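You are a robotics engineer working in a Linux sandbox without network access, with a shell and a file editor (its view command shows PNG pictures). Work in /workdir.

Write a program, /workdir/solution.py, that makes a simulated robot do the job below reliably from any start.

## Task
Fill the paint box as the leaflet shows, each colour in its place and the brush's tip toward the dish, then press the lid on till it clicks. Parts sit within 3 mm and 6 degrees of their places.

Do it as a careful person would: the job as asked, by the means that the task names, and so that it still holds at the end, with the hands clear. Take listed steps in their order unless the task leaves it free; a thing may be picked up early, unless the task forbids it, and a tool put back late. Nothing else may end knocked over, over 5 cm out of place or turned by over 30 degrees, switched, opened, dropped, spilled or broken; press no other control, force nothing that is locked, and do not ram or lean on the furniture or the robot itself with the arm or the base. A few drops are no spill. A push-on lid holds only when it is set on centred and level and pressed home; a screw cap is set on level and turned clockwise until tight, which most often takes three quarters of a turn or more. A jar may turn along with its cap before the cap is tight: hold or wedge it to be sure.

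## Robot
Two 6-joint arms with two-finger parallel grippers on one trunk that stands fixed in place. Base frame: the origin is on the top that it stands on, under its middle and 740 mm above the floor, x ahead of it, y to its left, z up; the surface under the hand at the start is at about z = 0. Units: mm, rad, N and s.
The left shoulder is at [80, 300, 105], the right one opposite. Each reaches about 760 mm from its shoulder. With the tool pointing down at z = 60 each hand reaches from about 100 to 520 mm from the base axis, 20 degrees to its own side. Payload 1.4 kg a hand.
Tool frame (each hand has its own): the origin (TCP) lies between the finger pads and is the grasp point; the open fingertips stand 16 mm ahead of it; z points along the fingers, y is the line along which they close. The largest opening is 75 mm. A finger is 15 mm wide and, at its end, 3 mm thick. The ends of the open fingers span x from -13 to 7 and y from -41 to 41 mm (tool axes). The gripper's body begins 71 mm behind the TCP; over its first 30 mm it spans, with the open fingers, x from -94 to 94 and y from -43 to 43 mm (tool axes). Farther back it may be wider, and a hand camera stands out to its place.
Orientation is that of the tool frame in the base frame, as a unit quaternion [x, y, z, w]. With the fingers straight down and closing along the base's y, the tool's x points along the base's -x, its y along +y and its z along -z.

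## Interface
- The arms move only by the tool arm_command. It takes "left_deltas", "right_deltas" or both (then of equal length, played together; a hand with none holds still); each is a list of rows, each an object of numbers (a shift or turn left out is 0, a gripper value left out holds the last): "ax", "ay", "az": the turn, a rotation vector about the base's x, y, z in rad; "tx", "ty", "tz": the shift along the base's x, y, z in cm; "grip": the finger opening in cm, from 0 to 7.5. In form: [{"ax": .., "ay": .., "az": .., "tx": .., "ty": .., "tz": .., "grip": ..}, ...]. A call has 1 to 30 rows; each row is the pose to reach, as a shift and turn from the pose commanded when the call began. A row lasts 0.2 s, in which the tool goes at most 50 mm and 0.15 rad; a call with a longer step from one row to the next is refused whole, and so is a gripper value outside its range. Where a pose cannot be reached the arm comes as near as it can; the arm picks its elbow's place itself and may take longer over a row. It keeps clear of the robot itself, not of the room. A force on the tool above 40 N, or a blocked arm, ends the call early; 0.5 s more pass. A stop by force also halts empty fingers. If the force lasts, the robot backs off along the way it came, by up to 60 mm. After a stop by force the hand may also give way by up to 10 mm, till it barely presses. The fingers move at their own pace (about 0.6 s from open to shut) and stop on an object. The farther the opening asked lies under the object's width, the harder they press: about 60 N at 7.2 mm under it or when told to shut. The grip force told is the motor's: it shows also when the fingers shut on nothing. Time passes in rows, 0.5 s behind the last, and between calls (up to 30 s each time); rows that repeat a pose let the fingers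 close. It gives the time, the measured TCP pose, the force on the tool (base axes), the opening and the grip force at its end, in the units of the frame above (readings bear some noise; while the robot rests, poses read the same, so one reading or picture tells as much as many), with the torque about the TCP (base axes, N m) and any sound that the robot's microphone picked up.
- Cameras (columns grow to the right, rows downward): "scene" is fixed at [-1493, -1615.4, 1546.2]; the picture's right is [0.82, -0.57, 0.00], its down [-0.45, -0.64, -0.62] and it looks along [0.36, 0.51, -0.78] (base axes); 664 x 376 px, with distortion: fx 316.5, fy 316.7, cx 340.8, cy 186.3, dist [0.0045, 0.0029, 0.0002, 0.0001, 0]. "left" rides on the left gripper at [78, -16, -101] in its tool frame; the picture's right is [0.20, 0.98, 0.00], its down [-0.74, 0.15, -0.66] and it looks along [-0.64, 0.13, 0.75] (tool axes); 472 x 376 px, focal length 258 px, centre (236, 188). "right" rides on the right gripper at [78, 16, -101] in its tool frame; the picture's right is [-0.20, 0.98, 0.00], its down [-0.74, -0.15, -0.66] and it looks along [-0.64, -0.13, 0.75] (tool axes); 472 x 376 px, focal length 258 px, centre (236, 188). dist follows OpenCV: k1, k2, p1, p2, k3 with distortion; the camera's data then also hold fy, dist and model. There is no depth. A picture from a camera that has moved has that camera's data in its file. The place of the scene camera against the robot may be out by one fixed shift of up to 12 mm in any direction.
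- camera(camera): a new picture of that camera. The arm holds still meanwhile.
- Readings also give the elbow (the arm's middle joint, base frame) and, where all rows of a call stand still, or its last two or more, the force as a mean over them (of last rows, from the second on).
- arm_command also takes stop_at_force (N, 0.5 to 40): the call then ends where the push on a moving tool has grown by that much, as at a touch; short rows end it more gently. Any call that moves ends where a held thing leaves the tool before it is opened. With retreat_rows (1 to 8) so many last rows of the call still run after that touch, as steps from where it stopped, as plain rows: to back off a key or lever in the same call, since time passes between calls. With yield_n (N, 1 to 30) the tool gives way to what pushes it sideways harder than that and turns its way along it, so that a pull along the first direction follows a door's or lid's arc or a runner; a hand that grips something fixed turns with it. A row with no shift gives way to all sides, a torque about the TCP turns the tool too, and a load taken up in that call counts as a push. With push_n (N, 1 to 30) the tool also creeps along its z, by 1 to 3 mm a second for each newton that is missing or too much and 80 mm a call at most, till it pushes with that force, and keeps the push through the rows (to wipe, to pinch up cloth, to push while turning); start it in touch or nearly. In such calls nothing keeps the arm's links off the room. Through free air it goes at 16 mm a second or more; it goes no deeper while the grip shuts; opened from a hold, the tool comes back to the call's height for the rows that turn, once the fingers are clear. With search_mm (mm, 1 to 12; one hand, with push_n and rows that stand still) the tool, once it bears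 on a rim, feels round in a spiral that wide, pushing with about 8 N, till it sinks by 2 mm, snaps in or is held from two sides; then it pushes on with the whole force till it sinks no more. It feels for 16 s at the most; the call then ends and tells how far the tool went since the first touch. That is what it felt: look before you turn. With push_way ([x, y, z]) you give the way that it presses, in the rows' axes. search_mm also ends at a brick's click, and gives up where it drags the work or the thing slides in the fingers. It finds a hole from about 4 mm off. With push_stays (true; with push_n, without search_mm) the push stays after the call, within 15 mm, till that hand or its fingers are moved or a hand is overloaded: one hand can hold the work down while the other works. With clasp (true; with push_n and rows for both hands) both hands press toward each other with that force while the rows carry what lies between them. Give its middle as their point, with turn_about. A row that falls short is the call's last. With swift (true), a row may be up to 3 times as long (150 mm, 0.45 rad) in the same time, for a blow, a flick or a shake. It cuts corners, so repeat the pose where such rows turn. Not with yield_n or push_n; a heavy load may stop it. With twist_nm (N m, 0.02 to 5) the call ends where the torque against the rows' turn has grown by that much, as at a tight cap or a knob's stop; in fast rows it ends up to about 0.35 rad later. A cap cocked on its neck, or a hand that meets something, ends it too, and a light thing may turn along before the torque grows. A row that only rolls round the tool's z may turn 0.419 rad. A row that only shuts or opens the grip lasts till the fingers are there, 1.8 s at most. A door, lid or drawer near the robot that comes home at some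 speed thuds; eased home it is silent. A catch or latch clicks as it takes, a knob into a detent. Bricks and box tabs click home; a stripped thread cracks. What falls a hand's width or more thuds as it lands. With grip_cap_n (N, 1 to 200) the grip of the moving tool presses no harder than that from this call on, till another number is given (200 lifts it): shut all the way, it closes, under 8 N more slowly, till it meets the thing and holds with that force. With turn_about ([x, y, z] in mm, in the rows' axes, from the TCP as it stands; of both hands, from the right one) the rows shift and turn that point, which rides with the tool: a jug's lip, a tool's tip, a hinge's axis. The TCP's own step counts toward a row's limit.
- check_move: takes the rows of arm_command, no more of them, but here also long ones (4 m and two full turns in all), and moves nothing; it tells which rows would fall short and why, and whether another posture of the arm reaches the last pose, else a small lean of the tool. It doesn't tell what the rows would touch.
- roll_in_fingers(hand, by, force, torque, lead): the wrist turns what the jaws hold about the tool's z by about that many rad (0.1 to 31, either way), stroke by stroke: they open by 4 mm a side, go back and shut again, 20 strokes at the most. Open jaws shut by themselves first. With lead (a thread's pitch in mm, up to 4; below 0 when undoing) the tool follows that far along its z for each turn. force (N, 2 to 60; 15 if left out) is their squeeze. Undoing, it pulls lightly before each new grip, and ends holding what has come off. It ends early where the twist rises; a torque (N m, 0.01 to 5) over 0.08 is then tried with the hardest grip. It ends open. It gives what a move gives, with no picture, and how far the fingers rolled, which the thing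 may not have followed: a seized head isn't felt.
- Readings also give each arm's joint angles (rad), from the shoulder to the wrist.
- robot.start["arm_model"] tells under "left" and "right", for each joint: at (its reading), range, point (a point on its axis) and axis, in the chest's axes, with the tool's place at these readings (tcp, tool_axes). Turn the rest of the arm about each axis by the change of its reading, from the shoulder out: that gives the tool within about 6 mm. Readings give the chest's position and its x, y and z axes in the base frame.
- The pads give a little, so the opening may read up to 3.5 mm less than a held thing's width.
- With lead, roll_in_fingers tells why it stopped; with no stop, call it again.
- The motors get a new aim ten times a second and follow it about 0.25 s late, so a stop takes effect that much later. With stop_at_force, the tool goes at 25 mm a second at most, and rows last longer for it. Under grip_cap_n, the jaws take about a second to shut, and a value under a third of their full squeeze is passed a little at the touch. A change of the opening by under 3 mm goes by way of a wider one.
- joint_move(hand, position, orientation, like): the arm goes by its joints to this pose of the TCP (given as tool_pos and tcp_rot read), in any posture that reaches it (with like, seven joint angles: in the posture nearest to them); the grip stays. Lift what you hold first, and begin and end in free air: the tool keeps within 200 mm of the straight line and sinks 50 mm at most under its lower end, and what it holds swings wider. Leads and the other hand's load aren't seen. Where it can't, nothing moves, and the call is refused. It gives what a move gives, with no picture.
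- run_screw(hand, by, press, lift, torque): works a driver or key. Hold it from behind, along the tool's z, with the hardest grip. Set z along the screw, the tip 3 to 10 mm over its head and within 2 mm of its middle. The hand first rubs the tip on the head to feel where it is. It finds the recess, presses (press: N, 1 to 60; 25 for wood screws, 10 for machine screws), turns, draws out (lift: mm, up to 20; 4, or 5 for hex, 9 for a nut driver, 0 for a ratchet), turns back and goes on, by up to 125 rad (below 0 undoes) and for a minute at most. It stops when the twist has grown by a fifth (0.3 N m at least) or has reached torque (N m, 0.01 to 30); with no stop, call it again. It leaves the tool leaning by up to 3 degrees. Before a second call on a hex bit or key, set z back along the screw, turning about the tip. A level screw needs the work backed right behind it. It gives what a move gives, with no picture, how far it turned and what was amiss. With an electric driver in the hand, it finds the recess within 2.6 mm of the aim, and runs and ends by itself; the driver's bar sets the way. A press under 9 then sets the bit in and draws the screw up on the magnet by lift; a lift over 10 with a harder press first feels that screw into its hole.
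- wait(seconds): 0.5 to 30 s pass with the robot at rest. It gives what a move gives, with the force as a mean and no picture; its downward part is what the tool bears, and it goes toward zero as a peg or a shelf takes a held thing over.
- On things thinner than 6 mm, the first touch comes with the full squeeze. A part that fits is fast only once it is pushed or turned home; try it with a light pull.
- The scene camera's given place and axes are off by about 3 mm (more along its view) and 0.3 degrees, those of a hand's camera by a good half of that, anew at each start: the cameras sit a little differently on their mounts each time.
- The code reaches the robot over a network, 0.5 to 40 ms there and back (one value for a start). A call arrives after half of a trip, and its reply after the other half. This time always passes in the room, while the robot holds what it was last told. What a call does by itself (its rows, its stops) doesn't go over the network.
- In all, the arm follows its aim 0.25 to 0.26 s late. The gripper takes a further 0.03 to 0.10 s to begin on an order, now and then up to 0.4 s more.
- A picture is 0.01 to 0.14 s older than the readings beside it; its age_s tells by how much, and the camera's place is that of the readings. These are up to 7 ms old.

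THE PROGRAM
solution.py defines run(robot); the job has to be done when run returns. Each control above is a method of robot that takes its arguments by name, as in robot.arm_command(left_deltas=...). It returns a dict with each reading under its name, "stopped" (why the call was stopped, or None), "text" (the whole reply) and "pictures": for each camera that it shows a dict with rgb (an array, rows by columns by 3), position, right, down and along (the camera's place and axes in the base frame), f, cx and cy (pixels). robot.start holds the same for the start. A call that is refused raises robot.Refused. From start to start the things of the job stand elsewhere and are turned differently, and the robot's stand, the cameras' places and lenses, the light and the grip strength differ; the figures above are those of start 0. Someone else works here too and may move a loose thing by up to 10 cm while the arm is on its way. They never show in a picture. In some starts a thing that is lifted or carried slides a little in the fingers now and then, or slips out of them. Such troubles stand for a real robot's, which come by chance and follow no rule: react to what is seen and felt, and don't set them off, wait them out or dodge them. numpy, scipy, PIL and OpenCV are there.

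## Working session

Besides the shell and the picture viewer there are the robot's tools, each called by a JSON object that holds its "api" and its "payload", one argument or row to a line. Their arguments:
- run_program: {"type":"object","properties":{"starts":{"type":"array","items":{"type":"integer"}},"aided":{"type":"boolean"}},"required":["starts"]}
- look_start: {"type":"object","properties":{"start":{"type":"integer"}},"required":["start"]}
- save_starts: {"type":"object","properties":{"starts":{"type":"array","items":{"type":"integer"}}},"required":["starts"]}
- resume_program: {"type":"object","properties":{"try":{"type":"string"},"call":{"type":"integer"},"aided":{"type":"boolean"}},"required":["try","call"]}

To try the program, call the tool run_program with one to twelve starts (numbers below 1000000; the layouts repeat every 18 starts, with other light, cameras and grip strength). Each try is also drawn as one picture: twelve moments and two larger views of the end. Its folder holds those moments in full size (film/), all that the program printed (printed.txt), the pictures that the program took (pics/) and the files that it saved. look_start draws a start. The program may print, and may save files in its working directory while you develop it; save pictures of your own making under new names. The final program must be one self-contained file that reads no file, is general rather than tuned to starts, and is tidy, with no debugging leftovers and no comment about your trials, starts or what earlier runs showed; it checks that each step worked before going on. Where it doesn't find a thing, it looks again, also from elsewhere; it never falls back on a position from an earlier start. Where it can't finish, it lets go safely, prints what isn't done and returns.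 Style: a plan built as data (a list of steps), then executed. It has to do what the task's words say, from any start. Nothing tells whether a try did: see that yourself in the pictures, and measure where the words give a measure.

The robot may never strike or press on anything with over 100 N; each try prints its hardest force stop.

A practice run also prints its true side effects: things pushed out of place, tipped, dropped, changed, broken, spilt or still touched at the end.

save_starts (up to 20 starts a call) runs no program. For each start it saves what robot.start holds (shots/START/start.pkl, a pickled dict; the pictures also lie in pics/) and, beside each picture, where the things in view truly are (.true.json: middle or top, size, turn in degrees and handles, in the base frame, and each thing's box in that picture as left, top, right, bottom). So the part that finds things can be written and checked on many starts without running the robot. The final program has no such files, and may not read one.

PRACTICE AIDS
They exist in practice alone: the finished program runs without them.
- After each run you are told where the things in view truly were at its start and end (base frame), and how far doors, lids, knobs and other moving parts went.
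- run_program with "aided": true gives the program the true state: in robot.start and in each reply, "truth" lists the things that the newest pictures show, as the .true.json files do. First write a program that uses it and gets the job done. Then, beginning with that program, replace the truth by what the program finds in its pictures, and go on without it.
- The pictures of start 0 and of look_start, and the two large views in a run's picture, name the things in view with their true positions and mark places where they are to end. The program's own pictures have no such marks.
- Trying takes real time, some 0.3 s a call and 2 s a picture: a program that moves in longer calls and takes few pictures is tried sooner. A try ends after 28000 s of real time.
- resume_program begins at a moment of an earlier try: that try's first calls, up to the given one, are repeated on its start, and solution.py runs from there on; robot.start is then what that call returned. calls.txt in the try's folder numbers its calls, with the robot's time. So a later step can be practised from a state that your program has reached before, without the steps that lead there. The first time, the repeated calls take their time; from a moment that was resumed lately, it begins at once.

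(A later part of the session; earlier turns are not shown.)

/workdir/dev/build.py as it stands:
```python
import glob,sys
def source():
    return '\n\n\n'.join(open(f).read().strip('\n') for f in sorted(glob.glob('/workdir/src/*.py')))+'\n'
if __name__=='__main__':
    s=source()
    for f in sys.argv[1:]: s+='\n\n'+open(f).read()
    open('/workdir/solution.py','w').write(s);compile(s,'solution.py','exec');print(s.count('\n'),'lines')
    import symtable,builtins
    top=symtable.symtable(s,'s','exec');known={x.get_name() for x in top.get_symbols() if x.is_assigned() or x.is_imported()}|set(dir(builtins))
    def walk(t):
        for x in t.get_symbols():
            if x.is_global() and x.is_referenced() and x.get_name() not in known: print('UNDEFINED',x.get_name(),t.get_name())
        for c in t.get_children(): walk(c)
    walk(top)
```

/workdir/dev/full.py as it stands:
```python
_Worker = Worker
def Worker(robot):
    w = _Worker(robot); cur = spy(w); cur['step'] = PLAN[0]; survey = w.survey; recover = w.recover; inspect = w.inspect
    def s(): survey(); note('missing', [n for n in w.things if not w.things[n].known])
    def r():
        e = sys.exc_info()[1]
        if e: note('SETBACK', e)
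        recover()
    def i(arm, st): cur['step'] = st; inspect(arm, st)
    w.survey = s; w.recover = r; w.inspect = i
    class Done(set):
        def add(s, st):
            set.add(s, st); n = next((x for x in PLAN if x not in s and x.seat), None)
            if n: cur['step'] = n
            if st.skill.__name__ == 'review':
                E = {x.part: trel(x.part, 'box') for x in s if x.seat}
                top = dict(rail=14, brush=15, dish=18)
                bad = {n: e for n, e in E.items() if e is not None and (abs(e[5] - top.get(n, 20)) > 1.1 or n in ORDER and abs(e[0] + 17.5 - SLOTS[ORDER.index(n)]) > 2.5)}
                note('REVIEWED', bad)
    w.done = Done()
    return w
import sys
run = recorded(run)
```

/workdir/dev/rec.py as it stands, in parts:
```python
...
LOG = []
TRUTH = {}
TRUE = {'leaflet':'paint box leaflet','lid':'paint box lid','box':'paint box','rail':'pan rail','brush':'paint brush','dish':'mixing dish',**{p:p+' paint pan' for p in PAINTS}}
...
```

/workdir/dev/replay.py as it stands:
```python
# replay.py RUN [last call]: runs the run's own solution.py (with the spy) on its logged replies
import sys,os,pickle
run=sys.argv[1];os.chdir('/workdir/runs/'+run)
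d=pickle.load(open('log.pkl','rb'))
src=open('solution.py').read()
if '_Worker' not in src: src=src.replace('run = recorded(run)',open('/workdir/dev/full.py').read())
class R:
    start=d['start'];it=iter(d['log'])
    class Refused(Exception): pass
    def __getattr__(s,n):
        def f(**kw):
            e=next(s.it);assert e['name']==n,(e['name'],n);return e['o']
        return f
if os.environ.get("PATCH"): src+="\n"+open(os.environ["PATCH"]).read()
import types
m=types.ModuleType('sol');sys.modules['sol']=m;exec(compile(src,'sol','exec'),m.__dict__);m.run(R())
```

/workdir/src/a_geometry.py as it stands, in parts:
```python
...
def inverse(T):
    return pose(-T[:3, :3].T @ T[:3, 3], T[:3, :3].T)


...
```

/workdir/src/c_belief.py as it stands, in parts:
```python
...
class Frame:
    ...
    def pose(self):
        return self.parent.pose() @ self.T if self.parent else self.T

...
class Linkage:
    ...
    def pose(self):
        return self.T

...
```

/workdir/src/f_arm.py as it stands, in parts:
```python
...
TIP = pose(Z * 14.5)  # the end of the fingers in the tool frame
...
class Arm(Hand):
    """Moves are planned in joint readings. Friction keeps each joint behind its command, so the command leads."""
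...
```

```bash
cd /workdir && sed -i 's|^run=sys.argv\[1\];os.chdir(.*|run=sys.argv[1];os.chdir("/workdir/runs/"+run)|; s|^class R:|os.chdir("/tmp")\nclass R:|' dev/replay.py; cat > /tmp/p.py <<'E'
import os
WK=[];_W=Worker
def Worker(r):
    w=_W(r);WK.append(w);w.withdraw=lambda:0;s=w.seize
    def seize(t,c):
        if t.name=='yellow':
            G=c.grasp.T@TIP;print('seize',len(LOG),c.arm.side,'tip',G[:3,3].round(1),'z',G[:3,2],'y',G[:3,1],'open',c.opening)
        s(t,c)
    w.seize=seize;return w
_p=Arm.play
def play(s,c,o=None):
    q=s.q;r=_p(s,c,o);w=WK[0];y=w.things['yellow']
    if 'seize' in LOG[-1]['who'] and y.known and not s.load and w.carriage.cost>8:
        t=TRUTH[TRUE['yellow']]
        print(len(LOG),LOG[-1]['who'][:5],(inverse(y.pose())@s.tool.pose()@TIP)[:3,3].round(1),((s.command-s.q)*1e3).round(),s.reply[s.side+'_wrist_force'],s.gap,s.q if 'grip' in LOG[-1]['who'] else '')
    if len(LOG)>int(os.environ['END']): raise SystemExit
    return r
Arm.play=play
E
for a in "72 182" "90 191"; do set -- $a; END=$2 PATCH=/tmp/p.py python3 dev/replay.py 031_start$1 | tr -s ' ' | sed 's/\. / /g; s/\.\]/]/g'; done
```

```text
seize 148 left tip [0 0 8.4] z [-0.17 0.51 -0.84] y [ 0.87 -0.32 -0.37] open 30.609635538695276
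150 move< [ 10.5 -33.1 53.7] [ -5 16 11 -15 -11 15] [-0.3, -1.2, 0.0] 30.9 
152 move< [ 0.6 -2.9 21.9] [ 8 -14 10 -14 -10 9] [1.8, 1.0, 0.8] 30.9 
154 nudge [-0.3 -1.9 17.5] [ 3 17 7 -14 -11 6] [-0.3, 0.7, 1.6] 30.9 
155 nudge [-0.2 -2.8 10.9] [ 3 14 7 -17 -7 5] [0.9, 0.1, 2.8] 30.9 
156 nudge [-0.1 -3.2 10.5] [ 3 25 15 -13 -6 5] [2.0, 0.0, 7.0] 30.8 
157 nudge [-0.1 -3.3 10.8] [ 1 27 17 -15 -6 5] [4.8, 0.5, 8.5] 30.8 
158 nudge [-0.2 -3.4 11 ] [ 1 29 18 -15 -5 4] [4.5, -1.1, 8.5] 30.8 
159 nudge [-0.2 -3.8 11.3] [ 2 27 21 -17 -5 5] [4.8, 0.0, 9.6] 30.8 
160 nudge [-0.2 -4 11.5] [ 1 28 22 -18 -6 -0] [6.3, -0.3, 9.0] 30.8 
161 nudge [-0.2 -4.5 13.3] [ 2 45 22 -24 -6 2] [2.1, 1.3, 13.6] 30.7 
seize 167 left tip [0 0 8] z [-0.33 0.32 -0.89] y [0.33 0.92 0.21] open 40.7246799465414
170 move< [ 9.6 -33.7 52.1] [ -7 15 12 14 -13 12] [0.4, -0.7, 0.6] 40.9 
172 move< [-0.5 -3.4 21.8] [-10 -13 11 -16 12 -11] [0.8, -0.9, 0.3] 40.9 
174 nudge [ 0.3 0 16.5] [ -7 11 7 -17 9 6] [-0.4, 0.2, -0.2] 40.9 
175 nudge [ 0.4 -0.2 9.8] [ -4 14 6 -23 6 4] [0.1, 0.8, 2.4] 40.9 
176 nudge [ 0.4 -0.2 9.6] [ -4 21 10 -26 5 4] [1.1, 2.5, 8.5] 40.6 
177 nudge [ 0.5 -0.3 9.6] [ -4 12 9 -28 5 4] [1.0, 1.7, 6.4] 40.9 
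178 nudge [ 0.7 -0.4 9.5] [ 0 21 13 -33 5 5] [1.9, 1.8, 7.3] 40.9 
180 grip< [0.5 0.1 8.7] [ -0 11 12 -28 6 4] [0.4, 0.0, 3.9] 18.1 [-0.48 0.11 2.42 1.2 1.53 0.41]
seize 140 left tip [0 0 8.4] z [-0.17 0.51 -0.84] y [ 0.87 -0.32 -0.37] open 30.609635538695276
142 move< [ 8 -24.7 54.8] [ -9 9 16 -21 -13 13] [-0.1, -0.4, 1.4] 31.3 
144 move< [ 0.8 -2.3 23.6] [ 6 -14 13 -22 -13 10] [2.2, -0.7, -0.7] 31.3 
146 nudge [-0.1 -1.6 19.4] [ 2 14 8 -20 -13 6] [0.1, 0.8, 0.8] 31.3 
147 nudge [-0.4 -0.3 17.2] [ 4 17 7 -17 -6 7] [0.7, 0.5, 1.8] 31.3 
148 nudge [-0.5 -0.3 11.1] [ 1 15 6 -25 -6 6] [1.3, 0.1, 2.5] 31.3 
149 nudge [-0.7 -0.1 10.9] [ 1 26 7 -26 -7 1] [2.2, 0.9, 7.0] 30.8 
150 nudge [-0.7 -0.1 10.8] [ 1 27 8 -28 -7 -1] [2.1, 0.9, 5.9] 30.8 
151 nudge [-0.5 -0.2 10.7] [ 3 23 11 -33 -7 -21] [1.9, -0.7, 5.5] 30.7 
152 nudge [-0.5 -0.3 10.7] [ 3 12 9 -35 -6 -7] [0.9, -1.6, 4.9] 30.8 
154 grip< [-0.3 0.9 11.8] [ 5 13 8 -41 -8 -7] [0.2, -0.5, 2.8] 10.0 [ 0.07 0.2 2.36 1.25 1.46 -0.78]
155 grip< [-0.3 -0.1 11.1] [ 0 12 9 -36 -7 -6] [2.1, -0.1, 4.7] 30.6 [ 0.07 0.2 2.35 1.25 1.46 -0.78]
seize 161 left tip [0 0 8] z [-0.33 0.32 -0.89] y [0.33 0.92 0.21] open 40.7246799465414
164 move< [ 6.9 -26.2 52.6] [-13 10 16 11 -13 9] [0.6, -1.1, 1.1] 40.9 
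166 move< [ 1.2 -3.7 21.7] [ 2 -13 14 -17 11 -13] [1.1, 1.4, 0.0] 40.9 
168 nudge [ 2.2 -1.2 16.1] [ 2 10 7 -20 10 -5] [-0.2, 0.7, 0.7] 40.9 
169 nudge [ 1.4 -0.5 16.8] [ 2 10 7 15 7 -5] [-0.6, 0.3, 0.5] 40.9 
170 nudge [ 2.1 -1.6 8.8] [ 3 8 6 -23 6 -3] [-0.7, -0.6, 2.3] 40.9 
171 nudge [ 1.6 -1.7 8.8] [ 2 22 15 -18 5 16] [2.5, 2.5, 7.1] 40.6 
172 nudge [ 1.7 -1.7 8.9] [ 1 29 15 -15 6 8] [2.7, 2.5, 7.4] 40.6 
173 nudge [ 1.8 -1.8 9.2] [ 3 25 18 -17 5 7] [3.4, 2.6, 7.9] 40.6 
174 nudge [ 1.8 -1.9 9.6] [ 4 30 18 -18 6 8] [1.1, 0.7, 10.3] 40.6 
175 nudge [ 1.5 -1.6 11.7] [ 3 40 19 -26 6 6] [1.2, 0.9, 11.7] 40.6 
seize 181 left tip [0 0 8.7] z [-0.28 0.46 -0.84] y [0.32 0.87 0.37] open 32.771877497738
183 move< [ 16.1 -32.8 53.4] [ 5 -17 -15 15 12 10] [-0.8, -0.1, -1.0] 33.0 
185 move< [ 1.6 -3.7 22.7] [ -7 -15 15 -23 11 -15] [2.8, -0.5, -0.3] 34.4 
187 nudge [ 0.9 -1.1 17.6] [ -4 9 6 -19 12 -4] [0.6, -0.4, 1.1] 34.4 
188 nudge [ 1 -1.4 10.9] [ -3 19 6 -29 7 -5] [1.2, -1.3, 4.5] 34.4 
189 nudge [ 0.7 -1.2 11.1] [ -4 38 13 -37 7 -5] [0.4, -0.1, 10.8] 34.4 
190 nudge [ 0.6 -1 12 ] [ -2 46 13 -45 6 -4] [1.2, 0.1, 12.1] 34.2 
```

```bash
cd /workdir && cat src/g_planner.py src/h_job.py src/i_plan.py
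```

```text
# ---------------------------------------------------------------- choosing grasps and ways

HOVER = 45.0  # how high over a grasp the hand arrives
DETOUR = 3.0  # the cost of setting a thing down to take it anew
POST, MAST = 62.0, 32.0  # the radii of the trunk's foot and of what stands on it
GUARD = 37, 102, 71  # the half sides of the block round an arm's stand that hands and loads must keep out of

# Where the fingertips go on each kind (along it, and how high), and how far they open to let go.
HOLDS = {RAIL: (0, 4.4, 10), PAN: (0, 5.9, 10), DISH: (0, 5.9, 7), BRUSH: (-14, 0.5, 4.5), LID: (0, 7.0, 16),
         BOX: (0, 2.0, 14)}
SMALL = PAN, DISH
LEANS = (0, 7, -7, 15, -15, 25, -25, 35, -35, 45)  # degrees about the line along which the fingers close
# Shifts of a grasp away from the camera's side, with their costs. The rail is best held with its near end in view.
SHIFTS = {**dict.fromkeys(SMALL, {0: 0, 5: 1.6, -5: 1.6, 9: 3, -9: 3}), BRUSH: {0: 0},
          **dict.fromkeys((LID, BOX), {0: 0, 35: 2.5, -35: 2.5}), RAIL: {-47: 0, 0: 3, 35: 4}}


@dataclass(eq=False)
class Grasp:
    T: np.ndarray  # the tool in the thing's frame
    width: float  # between the shut fingers
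    span: float  # between the open fingers
    cost: float
    exact: bool  # good enough to set the thing into its place


@dataclass
class Carriage:
    arm: Arm
    grasp: Grasp
    opening: float
    stops: list  # the poses of the thing at which it is taken and left
    cost: float


def raised(T, height):
    return pose(Z * height) @ T


@cache
def grasps(kind):
    """Grasps from above. A small thing in a tight spot can also be taken askew."""
    middle, height, _ = HOLDS[kind]
    small, shifts, found = kind in SMALL, SHIFTS[kind], []
    manners = [(shift, lean, 0, 0) for shift in shifts for lean in LEANS]
    manners += [(0, lean, roll, twist) for lean in LEANS[5:] for roll in (0, 12, -12, 22, -22) for twist in (0, 20, -20)
                if small and (roll or twist)]
    for (shift, lean, roll, twist), quarter in itertools.product(manners, range(0, 4, 1 if small else 2)):
        length, width = kind.size[quarter % 2], kind.size[1 - quarter % 2]
        cost = shifts[shift] + abs(lean) / 10 + (roll / 12) ** 2 + abs(twist) / 12
        exact = abs(lean) <= (25 if kind is LID else 15) and not (small and shift or kind is PAN and quarter % 2)
        lean, roll, twist = np.radians((lean, roll, twist))
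        z = height + 3 * abs(lean) + width / 5 * abs(roll)
        T = flat(middle, 0, z, quarter * np.pi / 2 + twist) @ pose(X * shift, rot(X * roll) @ rot(-Y * lean) @ DOWN)
        found.append(Grasp(T @ inverse(TIP), width, width + 0.8 * length * abs(twist) + 6 * abs(roll), cost, exact))
    return found


@cache
def hand_points(sign, gap):
    """Points on the fingers, and on the rest of the left (1) or right (-1) hand, in the tool frame."""
    levels = ((14.5, -7, 3), (9, -11, 3.8), (3, -15, 4.6), (-5, -20, 5.8), (-15, -27, 7))  # z, back edge, thickness
    finger = np.vstack([grid(np.linspace(back, 7, 8), (0, thick), [z]) for z, back, thick in levels]) + Y * gap / 2
    slides = grid((-60, -25, 4), (-gap / 2 - 23, 0, gap / 2 + 23), (-50, -75))
    camera = grid((58, 93), (-32, -19, -6), (-100, -121)) * (1, sign, 1)
    return np.r_[finger, finger * (1, -1, 1)], np.r_[slides, grid((-94, -45), (-45, 0, 45), (-71, -130, -200)), camera]


class Planner:
    def __init__(self, world, arms):
        self.world, self.arms = world, arms
        self.failures = []  # the carriages that have gone wrong in the present step

    def wariness(self, arm, grasp):
        """The cost of the failures with this grasp, or with the fingers on the same sides."""
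        return sum((past.arm is arm and past.grasp is grasp) + (past.grasp.width == grasp.width) / 2
                   for past in self.failures)

    def room(self, points, *ignored):
        """The least distance of these points from the things and from the trunk's foot."""
        gaps = [np.maximum(norm(points[:, :2]) - POST, points[:, 2] - 40)]
        for thing in self.world.others(*ignored):
            if thing.kind is LEAFLET:
                x, y, z = carry(inverse(thing.pose() @ SHEET), points).T
                gaps.append(np.max([abs(x) - 210, y - 305, z], 0) - 5)
            else:
                beside = abs(thing.distance(points) + 2) - 2 if thing.kind is TRAY else thing.distance(points)
                gaps.append(np.maximum(beside, points[:, 2] - thing.pose()[2, 3] - thing.kind.size[2]))
        return np.min(gaps)

    def clearance(self, arm, T, gap, *ignored):
        """How much room the hand has among the things with the tool at T. Its body is to keep 12 mm more."""
        fingertips, body = (carry(T, points) for points in hand_points(arm.sign, round(gap)))
        return min(self.room(fingertips, *ignored), self.room(body, *ignored) - 12, body[:, 2].min() - 12)

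    def elbow_room(self, arm, q, gap):
        """How much room the hand has from the robot, both truly and as the robot's own guard reckons it."""
        points = np.vstack(hand_points(arm.sign, round(gap)))
        reckoned, true = carry(arm.chain.links(q)[0], points), carry(arm.tool_at(q), points)
        return min(self.off_stands(reckoned), self.off_robot(arm, q, np.r_[reckoned, true]))

    def off_stands(self, points):
        return min(off_block(points - arm.chain.points[0] * (1, 1, 0), GUARD).min() for arm in self.arms)

    def off_robot(self, arm, q, points):
        """The least distance of these points from the trunk and the arms, with this arm in that posture."""
        return min(norm(points[:, :2]).min() - MAST,
                   *(other.distance(q if other is arm else PARK, points) for other in self.arms))

    def load_room(self, arm, q):
        """How much room the hand's load has from the robot."""
        if not arm.load:
            return np.inf
        x, y, z = arm.load.kind.size
        points = carry(arm.tool_at(q) @ arm.load.T, np.r_[ring(x / 2, y / 2, 0, 10), ring(x / 2, y / 2, z, 20)])
        return min(self.off_stands(points) - 5, self.off_robot(arm, q, points) - 20)

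    def strain(self, arm, T, gap):
        """How near the arm is to its limits at T and on the way down to it."""
        low = arm.joints_for(T, margin=0.1)
        high = None if low is None else arm.joints_for(raised(T, 12), low, 0.04)
        room = -np.inf if high is None else self.elbow_room(arm, high, gap)
        if room < -3:
            return np.inf
        spare = np.minimum(low - arm.chain.low, arm.chain.high - low).min()
        return 12 * max(0.25 - spare, 0) + 3 * max(0.8 - low[2], 0) + max(30 - room, 0) ** 2 / 70

    def hover(self, arm, T, height=HOVER):
        """The joints over the tool pose T, or None. Far out the hand has to lean for that, close in to back away."""
        tip = (T @ TIP)[:3, 3]
        out, far = unit((tip - arm.chain.points[0]) * (1, 1, 0)), norm(tip - arm.chain.points[0]) > 300
        for shift in np.linspace(0, max(height - 9, 0), 5):
            place = tip + Z * height + unit(out + X / 2) * shift
            tools = (pose(place, rot(np.cross(out, Z) * lean) @ T[:3, :3]) @ inverse(TIP)
                     for lean in np.arange(0, 0.8, 0.05))
            q = next((q for q in map(arm.joints_for, tools) if q is not None), None)
            if q is None or far or min(self.elbow_room(arm, q, 45) - 18, self.load_room(arm, q)) > 0:
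                break
        return q

    def opening(self, arm, thing, grasp):
        """The cost and width of the opening with which the fingers best pass between the thing and its neighbours."""
        def risk(room):
            return 6 * np.exp(-max(room, 0) / 1.3) + 2 * max(-room, 0)

        T, ignored = thing.pose() @ grasp.T, [thing, *self.world.beneath(thing)]
        spares = 5, 7, 9, 12, 16
        rooms = np.minimum.accumulate([self.clearance(arm, T, grasp.span + spare, *ignored) for spare in spares])
        return min((risk(spare / 2) + risk(room), grasp.span + spare) for spare, room in zip(spares, rooms))

    def pickups(self, thing, limit):
        """The ways to take hold of the thing."""
        for arm, grasp in itertools.product(self.arms, grasps(thing.kind)):
            strain = self.strain(arm, thing.pose() @ grasp.T, grasp.span + 14) if grasp.cost < limit else np.inf
            if strain < np.inf:
                risk, opening = self.opening(arm, thing, grasp)
                cost = grasp.cost + strain + risk + self.wariness(arm, grasp) * (1 + strain / 2)
                yield Carriage(arm, grasp, opening, [thing.pose()], cost)

    def onward(self, thing, carriages, targets):
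        """These carriages, each continued to each of the targets that it reaches."""
        flush = [other for other in self.world.others() if other.within(thing) or other.kind in (BOX, RAIL)]
        for carriage, target in itertools.product(carriages, targets):
            T, gap = target @ carriage.grasp.T, carriage.grasp.width + 6
            strain = self.strain(carriage.arm, T, gap)
            if strain < np.inf:
                cost = carriage.cost + 1.5 * strain + max(2 - self.clearance(carriage.arm, T, gap, *flush), 0)
                yield replace(carriage, stops=carriage.stops + [target], cost=cost)

    def cheapest(self, carriages, limit=30.0):
        """The cheapest of the carriages in which the arm keeps clear of the robot."""
        for carriage in sorted(carriages, key=lambda carriage: carriage.cost):
            arm, tools = carriage.arm, [stop @ carriage.grasp.T for stop in carriage.stops]
            if carriage.cost < limit and all(arm.can_work(self.hover(arm, T), arm.joints_for(T)) for T in tools):
                return carriage
        return None

    def endings(self, thing, targets):
        """The ways to set the thing onto one of the targets."""
        holds = [Carriage(arm, grasp, 0, [], grasp.cost + self.wariness(arm, grasp))
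                 for arm in self.arms for grasp in grasps(thing.kind) if grasp.exact]
        return list(self.onward(thing, holds, targets))

    def fetch(self, thing, targets):
        """A carriage to one of the targets, or only a pickup where the thing is better taken anew from elsewhere."""
        for limit in (1.55, 30.0):
            pickups = list(self.pickups(thing, limit))
            if first := self.cheapest(pickups, limit):
                break
        last = self.cheapest(self.endings(thing, targets))
        if not first or not last:
            raise Setback(f"no arm reaches the {thing.name}" + ("'s place" if first else ""))
        level = tilt_of(thing.pose()) < 0.1 and (thing.kind not in SMALL or thing.pose()[2, 3] < 6.5)
        exact = [pickup for pickup in pickups if pickup.grasp.exact and level]
        return self.cheapest(self.onward(thing, exact, targets), first.cost + last.cost + DETOUR) or first

    def slide(self, box, home, thing, targets):
        """A carriage that leaves the box near its home and makes the targets in it much easier to reach, or None."""
        def effort(T):
            ending = self.cheapest(self.endings(thing, [T @ inverse(box.pose()) @ target for target in targets]))
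            return ending.cost if ending else 30.0

        def free(T):
            points = carry(T, ring(*np.divide(BOX.size[:2], 2), 0, 10))
            content = [other for other in self.world.others() if other.within(box)]
            return min(self.off_stands(points), self.room(points, *content)) > 4

        now = effort(box.pose())
        if now < 2 * DETOUR:
            return None
        places = [home @ flat(far * np.cos(way), far * np.sin(way), 0, yaw)
                  for far, way, yaw in grid((18, 34), np.arange(8) * np.pi / 4, (0, 0.15, -0.15))]
        efforts = sorted(((effort(T), T) for T in filter(free, places)), key=lambda pair: pair[0])
        better = [T for cost, T in efforts[:3] if cost < now - DETOUR]
        return self.cheapest(self.onward(box, list(self.pickups(box, 30.0)), better))

    def free_spots(self, thing, bases):
        """Poses on the bare table, the nearest to easy reach from these arm bases first."""
        spots = grid(np.arange(100, 480, 10), np.arange(-300, 560, 10), [0], np.arange(12) * np.pi / 6)
        x, y = np.array(thing.kind.size[:2]) / 2
        turned = np.array([carry(flat(0, 0, 0, yaw), patch(x, y, 0, 15)) for yaw in spots[:12, 3]])
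        points = spots[:, None, :3] + np.tile(turned, (len(spots) // 12, 1, 1))
        room = np.min([other.distance(points).min(1) for other in self.world.others(thing)], 0)
        room = np.minimum(room, norm(spots[:, :2]) - 130)
        cost = np.maximum(30 - room, 0) * 4 + np.where(room < 12, np.inf, 0)
        cost += np.max([abs(norm(spots[:, :2] - base[:2]) - 280) for base in bases], 0)
        cost += norm(spots[:, :2] - thing.pose()[:2, 3]) / 8
        for _ in range(5):
            if cost.min() < np.inf:
                here = norm(spots[:, :2] - spots[cost.argmin(), :2])
                yield [flat(*spot) for spot in spots[(here == 0) & (cost < np.inf)]]
                cost[here < 50] = np.inf

    def relay(self, thing, held, targets):
        """A pose on the bare table to leave the held thing at, from which it can be brought to one of the targets."""
        ends = sorted(self.endings(thing, targets), key=lambda end: end.cost)
        last = self.cheapest(ends) or held
        ends = [end for end in ends if end.arm is last.arm and end.cost >= last.cost][:4] or [held]
        found = []
        for spots in self.free_spots(thing, [held.arm.chain.points[0], last.arm.chain.points[0]]):
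            for carriage in self.onward(thing, [held], spots):
                spot = carriage.stops[0]
                carriage.cost += min(end.cost + self.strain(end.arm, spot @ end.grasp.T, end.grasp.width + 14)
                                     for end in ends)
                found.append(replace(carriage, cost=carriage.cost + len(found) / 100))
        best = self.cheapest(found)
        if not best:
            raise Setback(f"there is no free spot for the {thing.name}")
        return best.stops[0]

    def above(self, arm, T, yaws, height):
        """Postures with the fingertips that high over T and the hand turned by these yaws, the easiest first."""
        tools = [flat(*T[:3, 3], yaw_of(T) + yaw) @ pose(axes=DOWN) @ inverse(TIP) for yaw in yaws]
        postures = [q for q in (self.hover(arm, tool, height) for tool in tools) if q is not None]
        postures.sort(key=lambda q: abs(q[5]) - min(self.elbow_room(arm, q, arm.gap), 25) / 10)
        return filter(arm.can_work, postures)

    def room_at(self, arm, q):
        """How much room the hand and its load have in that posture, when passing over the table."""
        T = arm.tool_at(q)
        least = min(self.clearance(arm, T, arm.gap, arm.load), (T @ TIP)[2, 3] - 28,
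                    self.elbow_room(arm, q, arm.gap) - 4)
        if not arm.load:
            return least
< truncated lines 266-411 >
...e.arm, carriage.grasp

        def over(height):
            return arm.reached(self.planner.hover(arm, thing.pose() @ grasp.T, height))

        self.carriage = carriage
        self.travel(arm, over(HOVER), carriage.opening)
        self.confirm(arm, thing)
        risk, opening = self.planner.opening(arm, thing, grasp)
        if risk + self.planner.strain(arm, thing.pose() @ grasp.T, opening) > 1.3 * carriage.cost + 2:
            raise Setback(f"there is too little room beside the {thing.name}")
        top = thing.kind.size[2] - HOLDS[thing.kind][1]
        arm.move([over(top + 9)], opening if abs(opening - arm.gap) > 1 else None, pace=12)
        self.confirm(arm, thing)
        if top > 6:
            arm.move([over(top + 4)], pace=6)
        for height in (top + 3, -1.2 * min(self.misses[thing], 2)):
            arm.trim(TIP, raised(thing.pose() @ grasp.T @ TIP, height), across=0.8, height=1.5 if height > 0 else 0.7)
        self.look(arm)
        arm.grip(grasp.width - 6)
        if not grasp.width - 4.5 < arm.gap < grasp.span + 1.5:
            self.misses[thing] += arm.gap < grasp.width
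            arm.grip(max(opening, arm.gap + 5))
            thing.loosen(thing.play(1.5))
            raise Setback(f"the {thing.name} is not between the fingers")
        for other in self.arms:
            other.clicked = False
        self.take_over(arm, thing, grasp)

    @staticmethod
    def take_over(arm, thing, grasp):
        """The shut fingers centre the thing and turn its sides flat to them."""
        thing.attach(arm.tool)
        squared = np.array([0, 1, 0, 1, 0, 1] if abs(grasp.T[1, 1]) > 0.7 else [1, 0, 0, 0, 1, 1])
        thing.T = nudged(inverse(grasp.T), offset(inverse(grasp.T), thing.T) * (1 - squared))
        thing.loosen((0.3, 0.3, 0.2, 0.01, 0.01, 0.01), keep=1 - squared)
        arm.load, arm.grasp = thing, grasp

    def release(self, arm):
        """Opens the fingers, eased off first so that they drag nothing along."""
        thing = arm.load
        arm.lower(-0.7)
        thing.attach(None)
        arm.grip(max(arm.gap, arm.grasp.width) + HOLDS[thing.kind][2])
        arm.load = arm.grasp = None
        self.rise(arm)

    def leave(self, arm):
        """Lets go of a load that stands on the table."""
        thing = arm.load
        self.release(arm)
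        self.world.lay(thing, *thing.T[:2, 3], yaw_of(thing.T), askew=False)
        self.confirm(arm, thing)

    def set_aside(self, arm, targets):
        """Leaves the load on the bare table, where it is easy to bring to one of the targets from."""
        thing = arm.load
        spot = self.planner.relay(thing, Carriage(arm, arm.grasp, 0, [], 0), targets)
        self.travel(arm, self.planner.hover(arm, spot @ arm.grasp.T))
        self.look(arm)
        arm.glide(raised(spot @ arm.grasp.T, 3), pace=10)
        arm.lower(5)
        self.leave(arm)

    def make_reachable(self, step):
        """Slides the box a little if the part's place in it is hard to reach."""
        carriage = self.planner.slide(self.box, self.home, self.things[step.part], step.seats(self.things))
        if carriage:
            self.seize(self.box, carriage)
            try:
                carriage.arm.glide(raised(carriage.stops[1] @ inverse(self.box.T), 1), pace=4)
            finally:
                self.leave(carriage.arm)

    def recover(self):
        """After a setback: notes what has left the fingers, and lifts the hands."""
        for arm in self.arms:
            arm.play([arm.idle()] * 3)
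            if arm.load and arm.gap < arm.grasp.width - 4.5:
                arm.load.attach(None)
                arm.load.known, arm.load, arm.grasp = False, None, None
            with suppress(Setback):
                self.rise(arm)

    # ---- fitting a part

    def lift_of(self, step):
        """How far the part's highest corner stands over its seat, or infinity if the part is elsewhere."""
        part = self.things[step.part]
        corners = ring(*np.divide(part.kind.size[:2], 2), 0, np.inf)
        for seat in step.seats(self.things):
            shifts = carry(inverse(seat) @ part.pose(), corners) - corners
            if part.known and norm(shifts[:, :2]).max() < 2.5:
                return shifts[:, 2].max()
        return np.inf

    def line_up(self, arm, rim):
        """Brings the load to just over the pose rim(), by eye."""
        part, turn = arm.load, 0.3 / arm.load.kind.size[0]
        for slack in (1, 1, 1.5, 2, 2):
            arm.trim(part.T, rim(), above=3.4, across=0.22, height=0.8, turn=turn)
            self.look(arm)
            change, steps = arm.aim(part.T, rim())
            miss = steps[:, 3:] @ change[3:] / slack
            if norm(miss[:2]) < 0.35 and abs(miss[5]) < 1.5 * turn:
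                break

    def approach(self, arm, over):
        """Brings the load close over its place, which over(height) gives, and sights the box on the way."""
        def posture(height, aside=0):
            return self.planner.hover(arm, over(0) @ inverse(arm.load.T) @ pose(Y * aside * arm.sign), height)

        def room(aside):
            return -np.inf if posture(28, aside) is None else min(self.planner.room_at(arm, posture(28, aside)), 10)

        covering = arm.load.kind is LID  # it hides what is under it, so the box is sighted from beside
        aside = max((55, -70, 40, -55), key=room) if covering else 0
        self.travel(arm, posture(HOVER, aside))
        self.confirm(arm, self.box)
        arm.move([arm.reached(posture(28 if covering else 20, aside))], pace=15)
        self.confirm(arm, self.box)
        if covering:
            arm.move([arm.reached(posture(28))], pace=10)
        arm.glide(arm.poised(over(0) @ inverse(arm.load.T), 14), pace=5)
        arm.trim(arm.load.T, over(13), across=0.7, turn=0.02)

    def insert(self, arm, step, target):
        """Lowers the load into its place. A small part that lands on the rim is lifted and aimed anew."""
        part, holder = arm.load, self.things[step.holder]
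        target = min(step.seats(self.things), key=lambda seat: norm(offset(seat, target)[3:]))
        seat, heights = inverse(holder.pose()) @ target, []

        def over(height):
            return holder.pose() @ pose(Z * height + self.allowances[step]) @ seat

        def height():
            return (inverse(over(0)) @ part.pose())[2, 3]

        self.approach(arm, over)
        for dither in DITHERS if part.kind in SMALL else DITHERS[:1]:
            if heights:
                arm.lower(height() - step.depth - 2)
            shift = pose(dither * arm.tool.pose()[:3, 0] * (1, 1, 0))
            self.line_up(arm, lambda: shift @ over(step.depth - 1.2))
            arm.lower(height() + 1.5)
            arm.tool.loosen((0.2, 0.2, 0.1, 0.001, 0.001, 0.002))
            self.box.loosen((0.4, 0.4, 0, 0, 0, 0.003))
            part.loosen((0.1, 0.1, 0.1, 0.005, 0.01, 0.005))
            self.look(arm)
            heights.append(height())
            if self.clicked or heights[-1] < max(1.1 + 0.45 * len(heights), min(max(heights), step.depth) - 2):
                return
        if heights[-1] > step.depth + step.proud / 2:
            arm.grasp = replace(arm.grasp, exact=part.kind is LID)
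            raise Setback(f"the {part.name} does not go into its place")

    def inspect(self, arm, step):
        """Looks at a part from where the hand is and from the sides. If it lies in its seat, it is the holder's."""
        part, holder = self.things[step.part], self.things[step.holder]
        part.assume(holder, flat(*step.seat), part.play(1.5))
        seen = part in self.look(arm)
        for side in self.planner.above(arm, part.pose(), CROSSWISE, 60):
            self.travel(arm, side)
            seen = part in self.look(arm)
            if seen and self.lift_of(step) < step.proud:
                break
        if not (self.clicked or seen and self.lift_of(step) < step.proud):
            downhill = part.T[:3, 2] * part.kind.size + step.seat - part.T[:3, 3]
            self.allowances[step] = self.allowances[step] / 2 + 0.6 * unit(downhill * (1, 1, 0))
            part.attach(None)
            part.known = seen
            raise Setback(f"the {part.name} does not lie flat in its place")
        part.assume(holder, flat(*part.T[:2, 3], step.seat[2], yaw_of(part.T)), part.play(0.3))

    def over_box(self, T, yaws, height):
        """Takes a hand, shut, to that height over a pose on the box."""
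        for arm in sorted(self.arms, key=lambda arm: abs(norm(T[:2, 3] - arm.chain.points[0, :2]) - 260)):
            for posture in self.planner.above(arm, T, yaws, height):
                self.travel(arm, posture, 0)
                self.confirm(arm, self.box)
                return arm
        raise Setback("no arm reaches over the box")

    def uncover(self):
        """Takes the lid away from the box, if it is there."""
        lid = self.things["lid"]
        if lid.known and lid.pose()[2, 3] > 5 and not self.laden:
            if carriage := self.planner.cheapest(self.planner.pickups(lid, 30.0)):
                self.seize(lid, carriage)
                self.rise(carriage.arm)
        if self.laden:
            self.set_aside(self.laden, [])

    def bring(self, step):
        """Gets the part into a hand that can set it into its place. Gives that arm and the pose to set it to."""
        part = self.things[step.part]
        for _ in range(4):
            if arm := self.laden:
                hold = Carriage(arm, arm.grasp, 0, [], 2 * self.planner.wariness(arm, arm.grasp))
                endings = self.planner.onward(part, [hold], step.seats(self.things))
                if arm.load is part and arm.grasp.exact and (carriage := self.planner.cheapest(endings, 2 * DETOUR)):
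                    return arm, carriage.stops[0]
            else:
                self.make_reachable(step)
                carriage = self.planner.fetch(part, step.seats(self.things))
                arm = carriage.arm
                self.seize(part, carriage)
                self.rise(arm)
                if len(carriage.stops) > 1:
                    return arm, carriage.stops[1]
            self.set_aside(arm, step.seats(self.things))
        raise Setback(f"no hand gets a good hold of the {part.name}")

    # ---- the plan's skills: each is one try, which ends in a Setback unless its result is seen or heard

    def put_in(self, step):
        part, rail = self.things[step.part], self.things["rail"]
        if not self.laden and self.lift_of(step) < 1.5:
            arm = self.over_box(part.pose(), (0, np.pi), HOVER)
        else:
            arm, target = self.bring(step)
            self.insert(arm, step, target)
            self.release(arm)
            self.box.loosen((2, 2, 0, 0, 0, 0.02))
            rail.loosen(rail.play(0.2))
        self.inspect(arm, step)

    def review(self, step):
        """Takes a close look at the box. What was put in but is no longer in place is to be done again."""
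        self.uncover()
        arm = self.over_box(self.things[step.part].pose(), CROSSWISE, 80)
        seen = self.look(arm)
        for earlier in [earlier for earlier in PLAN if earlier in self.done and earlier.holder]:
            if not any(thing.within(self.things[earlier.part]) for thing in seen):
                self.done.remove(earlier)
                self.inspect(arm, earlier)
                self.done.add(earlier)

    def press_home(self, step):
        lid = self.things[step.part]
        arm = self.over_box(lid.pose(), np.arange(4) * np.pi / 2, HOVER + 10)
        arm.glide(raised(arm.tool.pose(), lid.pose()[2, 3] + LID.size[2] + 2 - (arm.tool.pose() @ TIP)[2, 3]), pace=6)
        arm.press(12 if self.clicked else 33)
        self.box.loosen((2, 2, 0, 0, 0, 0.02))
        self.rise(arm)
        if not self.clicked:
            raise Setback("the lid has not clicked")

    # ---- working through a plan

    def carry_out(self, plan):
        self.survey()
        setbacks = Counter()
        while step := next((step for step in plan if step not in self.done), None):
            try:
                for thing in (self.box, self.things[step.part]):
                    if not thing.known:
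                        self.search(thing)
                step.skill(self, step)
                self.done.add(step)
                self.planner.failures, self.carriage = [], None
            except Setback as setback:
                self.planner.failures += filter(None, [self.carriage])
                setbacks[step] += 1
                if setbacks[step] == TRIES:
                    raise Defeat(setback) from setback
                if setbacks[step] % 3 == 0 and not self.clicked:
                    self.done -= set(plan[plan.index(step) - step.back:plan.index(step)])
                self.recover()

    def withdraw(self):
        """Sets down what is still held and takes the hands away."""
        self.recover()
        for arm in sorted(self.arms, key=lambda arm: not arm.load):
            with suppress(Setback):
                if arm.load:
                    self.set_aside(arm, [])
            with suppress(Setback):
                self.travel(arm, PARK)
# ---------------------------------------------------------------- the plan


@dataclass(frozen=True, eq=False)
class Step:
    skill: callable
    part: str
    holder: str = None
    seat: tuple = None  # where the part ends, in the holder's frame
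    depth: float = None  # how far it sinks into the holder
    proud: float = 2.2  # with a corner this far over its seat, it is not in
    back: int = 0  # how many steps before it are done anew when it keeps failing

    def seats(self, things):
        """The poses in which the part is in its place."""
        turns = np.arange(0, 6, things[self.part].kind.period)
        return [things[self.holder].pose() @ flat(*self.seat, turn) for turn in turns]


# As the leaflet shows them, from the far end of the rail to the end by the dish.
ORDER = "yellow", "orange", "red", "pink", "purple", "blue", "teal", "green", "brown", "black"

PLAN = [
    Step(Worker.review, "box"),
    Step(Worker.put_in, "rail", "box", (-17.55, 7.5, 6.8), 5.2),
    *(Step(Worker.put_in, paint, "rail", (x, 0, 3.0), 5.0) for paint, x in zip(ORDER, SLOTS)),
    Step(Worker.put_in, "brush", "box", (-28.6, -15.4, 6.6), 4.2, proud=4.0),
    Step(Worker.put_in, "dish", "box", (98.85, 0, 6.6), 4.2),
    Step(Worker.review, "box"),
    Step(Worker.put_in, "lid", "box", (0, 0, 7.0), 4.0, back=1),
    Step(Worker.press_home, "lid", back=2),
]


def run(robot):
    worker = Worker(robot)
    try:
        worker.carry_out(PLAN)
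    except (Defeat, Setback) as reason:
        left = [f"{step.skill.__name__.replace('_', ' ')} {step.part}" for step in PLAN if step not in worker.done]
        print(f"Stopped, as {reason}. Not done: {', '.join(left)}.")
    else:
        print("The paint box is filled and its lid has clicked shut.")
    finally:
        worker.withdraw()
```

```bash
cd /workdir && cat src/f_arm.py && python3 dev/build.py && diff solution.py dev/final_030.py | head
```

```text
# ---------------------------------------------------------------- moving an arm

TIP = pose(Z * 14.5)  # the end of the fingers in the tool frame
PARK = np.array([-0.6, -0.3, 2.0, 1.4, 1.57, 0.0])  # the posture of the arm that is not at work


class Setback(Exception):
    """A try did not work out."""


class Defeat(Exception):
    """The job cannot be finished."""


def drawn_in(q):
    """A posture high over the table that faces the same way."""
    return np.r_[np.clip(q[0], -2, 1.0), -0.1, 1.8, 1.35, 1.57, q[5]]


class Arm(Hand):
    """Moves are planned in joint readings. Friction keeps each joint behind its command, so the command leads."""

    def __init__(self, robot, belief, side):
        super().__init__(belief, robot.start, side)
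        self.robot, self.command, self.reply = robot, self.chain.zero, robot.start
        self.other, self.grasp, self.clicked = None, None, False
        self.friction = 1e-3 * np.array([[8, 19, 17, 13, 11, 12], [5, 14, 16, 12, 12, 12]])  # backward, forward
        self.stuck = np.zeros(6)

    @property
    def q(self):
        return self.linkage.q

    @property
    def parked(self):
        return abs(self.q - PARK).max() < 0.15

    @property
    def bearing(self):
        """The force with which the tool bears on what is under it."""
        return self.reply[self.side + "_wrist_force"][2]

    def joints_for(self, T, near=None, margin=0.03):
        """The readings at which the tool truly is at T, or None."""
        if near is None:
            wrist = carry(T, (-45, 0, -165)) - self.chain.points[0]
            turn = np.arctan2(wrist[1], wrist[0])
            roll = wrap(yaw_of(T[:3, :3] @ DOWN) - turn)
            if abs(roll) > 2.4 or norm(wrist) > 620:
                return None
            near = np.array([-self.sign * turn, 0.2, 1.7, 1.2, 1.57, self.sign * roll])
        true = q = self.chain.solve(T @ inverse(self.tool.T), near, -0.2)
        if true is None:
            return None
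        for _ in range(2):
            q = true - self.linkage.causes(q, np.sign(q - self.q)) @ self.linkage.errors
        return q if (q > self.chain.low + margin).all() and (q < self.chain.high - margin).all() else None

    def tool_at(self, q):
        """About where the tool truly is at these readings."""
        return self.chain.reach(q + self.linkage.mix @ self.linkage.errors)[0]

    def would_see(self, q, points):
        """From 0 to 1: how well the camera would show each point in that posture."""
        x, y, z = (seen := carry(inverse(self.tool_at(q) @ self.camera.T), points)).T
        shown, camera = (abs(x) < 0.8 * z) & (y > -0.62 * z) & (y < 0.5 * abs(x) - 0.15 * z), self.camera.pose()
        if self.load:
            shown &= ~self.load.hides(camera[:3, 3], carry(camera, seen))
        return shown * np.clip((500 - norm(seen)) / 200, 0, 1)

    def distance(self, q, points):
        """The least distance of these points from the arm's stand, shoulder and upper arm in that posture."""
        base, shoulder, elbow = self.chain.links(q)[2][:3]
        return min(off_line(points, base * (1, 1, 0), base).min() - 40, norm(points - shoulder).min() - 50,
                   off_line(points, shoulder, elbow).min() - 42)

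    def reached(self, q):
        if q is None:
            raise Setback(f"the {self.side} arm does not reach there")
        return q

    def rows(self, commands):
        origin, turn, rows = self.chain.reach(self.command)[0], 0 * Z, []
        for q in commands:
            T = self.chain.reach(q)[0]
            short = rotvec(T[:3, :3] @ origin[:3, :3].T)
            turn = min(short, short - 2 * np.pi * unit(short), key=lambda vector: norm(vector - turn))
            rows.append(dict(zip(("tx", "ty", "tz", "ax", "ay", "az"), np.r_[(T - origin)[:3, 3] / 10, turn].tolist())))
        return rows

    def hindrance(self, commands):
        """What the robot has against these joint commands, of which those at the ends are checked most closely."""
        checked = np.unique(np.round((1 - np.cos(np.linspace(0, np.pi, 30))) / 2 * (len(commands) - 1))).astype(int)
        rows = self.rows(np.clip(commands, self.chain.low + 0.002, self.chain.high - 0.002)[checked])
        try:
            return self.robot.check_move(**{self.side + "_deltas": rows})["text"].partition("fall short")[2]
        except self.robot.Refused as refusal:
            return str(refusal)

    def can_work(self, *postures):
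        """Whether the arm can come down through these postures, once the other arm is out of the way."""
        if any(q is None for q in postures):
            return False
        beyond = postures[-1] + (0, 0.015, 0.012, 0.008, 0, 0)
        hindrance = self.hindrance([*np.linspace(drawn_in(self.q), drawn_in(postures[0]), 6), *postures, beyond])
        return not hindrance or "other arm" in hindrance and not self.other.parked

    def play(self, commands, opening=None):
        """Sends joint commands as rows. False if the robot cut the call short."""
        commands = np.clip(commands, self.chain.low + 0.002, self.chain.high - 0.002)
        for i in range(0, len(commands), 30):
            rows = self.rows(commands[i:i + 30])
            if opening is not None and i == 0:
                rows[0]["grip"] = float(np.clip(opening, 0, 75)) / 10
            try:
                self.reply = self.robot.arm_command(**{self.side + "_deltas": rows})
            except self.robot.Refused:
                return False
            self.read(self.reply)
            text = self.reply["text"]
            self.clicked |= any(sound in text.partition("heard")[2] for sound in ("snap", "click"))
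            if self.reply["stopped"] or "out of reach" in text or "now the measured" in text:
                self.hold_here()
                return False
            self.command = commands[i:i + 30][-1]
        return True

    def hold_here(self):
        """Makes the present posture the commanded one, from which the next rows count."""
        T, self.command = self.chain.reach(self.q)[0], self.q
        if "now the measured" not in self.reply["text"]:
            with suppress(self.robot.Refused):
                self.robot.joint_move(hand=self.side, position=T[:3, 3].tolist(), like=np.insert(self.q, 2, 0).tolist(),
                                      orientation=Rotation.from_matrix(T[:3, :3]).as_quat().tolist())

    def grip(self, opening):
        self.play([self.command] * 3, opening)

    def lead(self, q, way):
        """How far the command has to lie ahead of joints that go that way (each from -1 to 1)."""
        lead = np.where(way > 0, self.friction[1], self.friction[0])
        lead[1] += 0.016 * (norm(self.chain.reach(q)[0][:2, 3] - self.chain.points[0, :2]) - 260) / 300
        return lead * way

    def commands(self, postures, pace=30.0):
        """The commands that take the arm through these postures, pace mm a row at most."""
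        commands, q = [self.idle()], self.q
        for goal in postures:
            way = np.clip((goal - q) / 0.003, -1, 1)
            path = [self.chain.reach(between)[0] for between in np.linspace(q, goal, 5)]
            steps = np.array([offset(a, b) for a, b in zip(path, path[1:])])
            count = int(4 * max(norm(steps[:, :3]).max() / pace, norm(steps[:, 3:]).max() / 0.12)) + 1
            commands += [between + self.lead(between, way) for between in np.linspace(q, goal, count + 1)]
            q = goal
        return commands

    def move(self, postures, opening=None, pace=30.0, rest=2):
        commands = self.commands(postures, pace)
        if not self.play(commands + commands[-1:] * rest, opening):
            raise Setback(f"the {self.side} arm was stopped on its way")

    def nudge(self, change):
        """Moves joints by a little, and learns their friction from where they end."""
        before, way = self.q, np.sign(change)
        goal = before + change + (way - self.linkage.play) * Linkage.PLAY * abs(way) * (1, 0, 0, 1, 1, 1)
        self.stuck *= np.sign(self.stuck) == way
        lead = self.lead(goal, way)
        command = np.where(way, goal + lead + self.stuck, self.idle())
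        if not self.play([(self.command + command) / 2] + [command] * 3):
            raise Setback(f"the {self.side} arm was stopped on its way")
        if self.bearing > 11:
            raise Setback(f"the {self.side} hand came down on something")
        moved = (self.q - before) * way > np.minimum(0.0015, abs(goal - before) / 2)
        self.stuck = np.where(moved, 0, np.clip(self.stuck + 0.002 * way, -0.012, 0.012))
        shortfall = moved * np.clip((command - self.q - lead) * way, -0.004, 0.004)
        self.friction = np.clip(self.friction + 0.4 * shortfall * [way < 0, way > 0], 0.003, 0.03)

    def glide(self, T, opening=None, pace=15.0, rest=2):
        """Takes the tool straight to T."""
        start, postures = self.tool.pose(), [self.q]
        step = offset(start, T)
        for share in np.linspace(0, 1, int(norm(step[:3]) / 30) + 2)[1:]:
            postures.append(self.reached(self.joints_for(nudged(start, step * share), postures[-1], 0)))
        self.move(postures[1:], opening, pace, rest)

    def poised(self, T, height):
        """The tool's pose that high over T, tilted so that the shoulder and the wrist alone can take it down to T."""
        steps = self.chain.reach(self.reached(self.joints_for(T, self.q, 0)))[1][:, [1, 3, 4]]
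        return nudged(T, steps @ np.linalg.solve(steps[:3], T[2, :3] * height))

    def miss(self, point, goal):
        """From a frame on the tool to its goal: the shift and turn, and how each joint acts on them, in base axes."""
        now = self.tool.pose() @ point
        axes = block_diag(now[:3, :3], now[:3, :3])
        return axes @ offset(now, goal), axes @ adjoint(inverse(self.tool.T @ point)) @ self.linkage.steps

    def aim(self, point, goal):
        """The change of the shoulder and the wrist that takes a frame on the tool to its goal, and its effects."""
        miss, steps = self.miss(point, goal)
        change = np.zeros(6)
        change[[1, 3, 4, 5]] = np.linalg.solve(steps[np.ix_([0, 1, 2, 5], [1, 3, 4, 5])], miss[[0, 1, 2, 5]])
        return change, steps

    def trim(self, point, goal, above=0.0, across=0.5, height=1.0, turn=0.01):
        """Brings a frame on the tool to where the shoulder alone would lower it by above onto its goal.

        The wrist does the fine work, since the big joints move in jerks. The longer it hunts, the less is asked of it.
        """
        for slack in np.maximum(np.arange(12) / 3, 1):
            change, steps = self.aim(point, goal)
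            change[1] += above / steps[2, 1]
            effects = abs(steps * change) / slack
            matters = (norm(effects[:2].T) > across) | (effects[5] > turn)
            matters[1] = effects[2, 1] > height
            if not matters.any():
                break
            self.nudge(np.clip(change, -0.05, 0.05) * matters)

    def lower(self, depth):
        """Goes down by the shoulder alone, which keeps the aim: that far, or till the tool bears on something."""
        down = np.eye(6)[1] / -self.miss(TIP, np.eye(4))[1][2, 1]
        before, free = self.q, self.bearing
        start = np.where(down, self.q + self.lead(self.q, np.sign(down * depth)), self.idle())
        commands = np.linspace(start, start + down * depth, 5)
        for _ in range(3):
            went = self.play([*commands, commands[-1]])
            left = depth - (self.q - before)[1] / down[1]
            if not went or left < 1 or self.bearing - free > 4:
                break
            commands = [self.command + down * min(left, 3)] * 2

    def press(self, force):
        """Presses straight down, ever harder, till there is a click or that force is reached; then eases off."""
        T, commands = self.chain.reach(self.command)[0], [self.command]
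        for depth in range(8, 70, 4):
            commands.append(self.reached(self.chain.solve(pose(-Z * depth) @ T, commands[-1])))
            if not self.play(commands[-1:] * 4):
                return
            if self.clicked or self.bearing > force:
                break
        self.play(np.linspace(commands[-1], commands[0], 6))

    def idle(self):
        """A command under which no joint moves."""
        return self.q + np.clip(self.command - self.q, -self.friction[0] / 2, self.friction[1] / 2)
1936 lines
```

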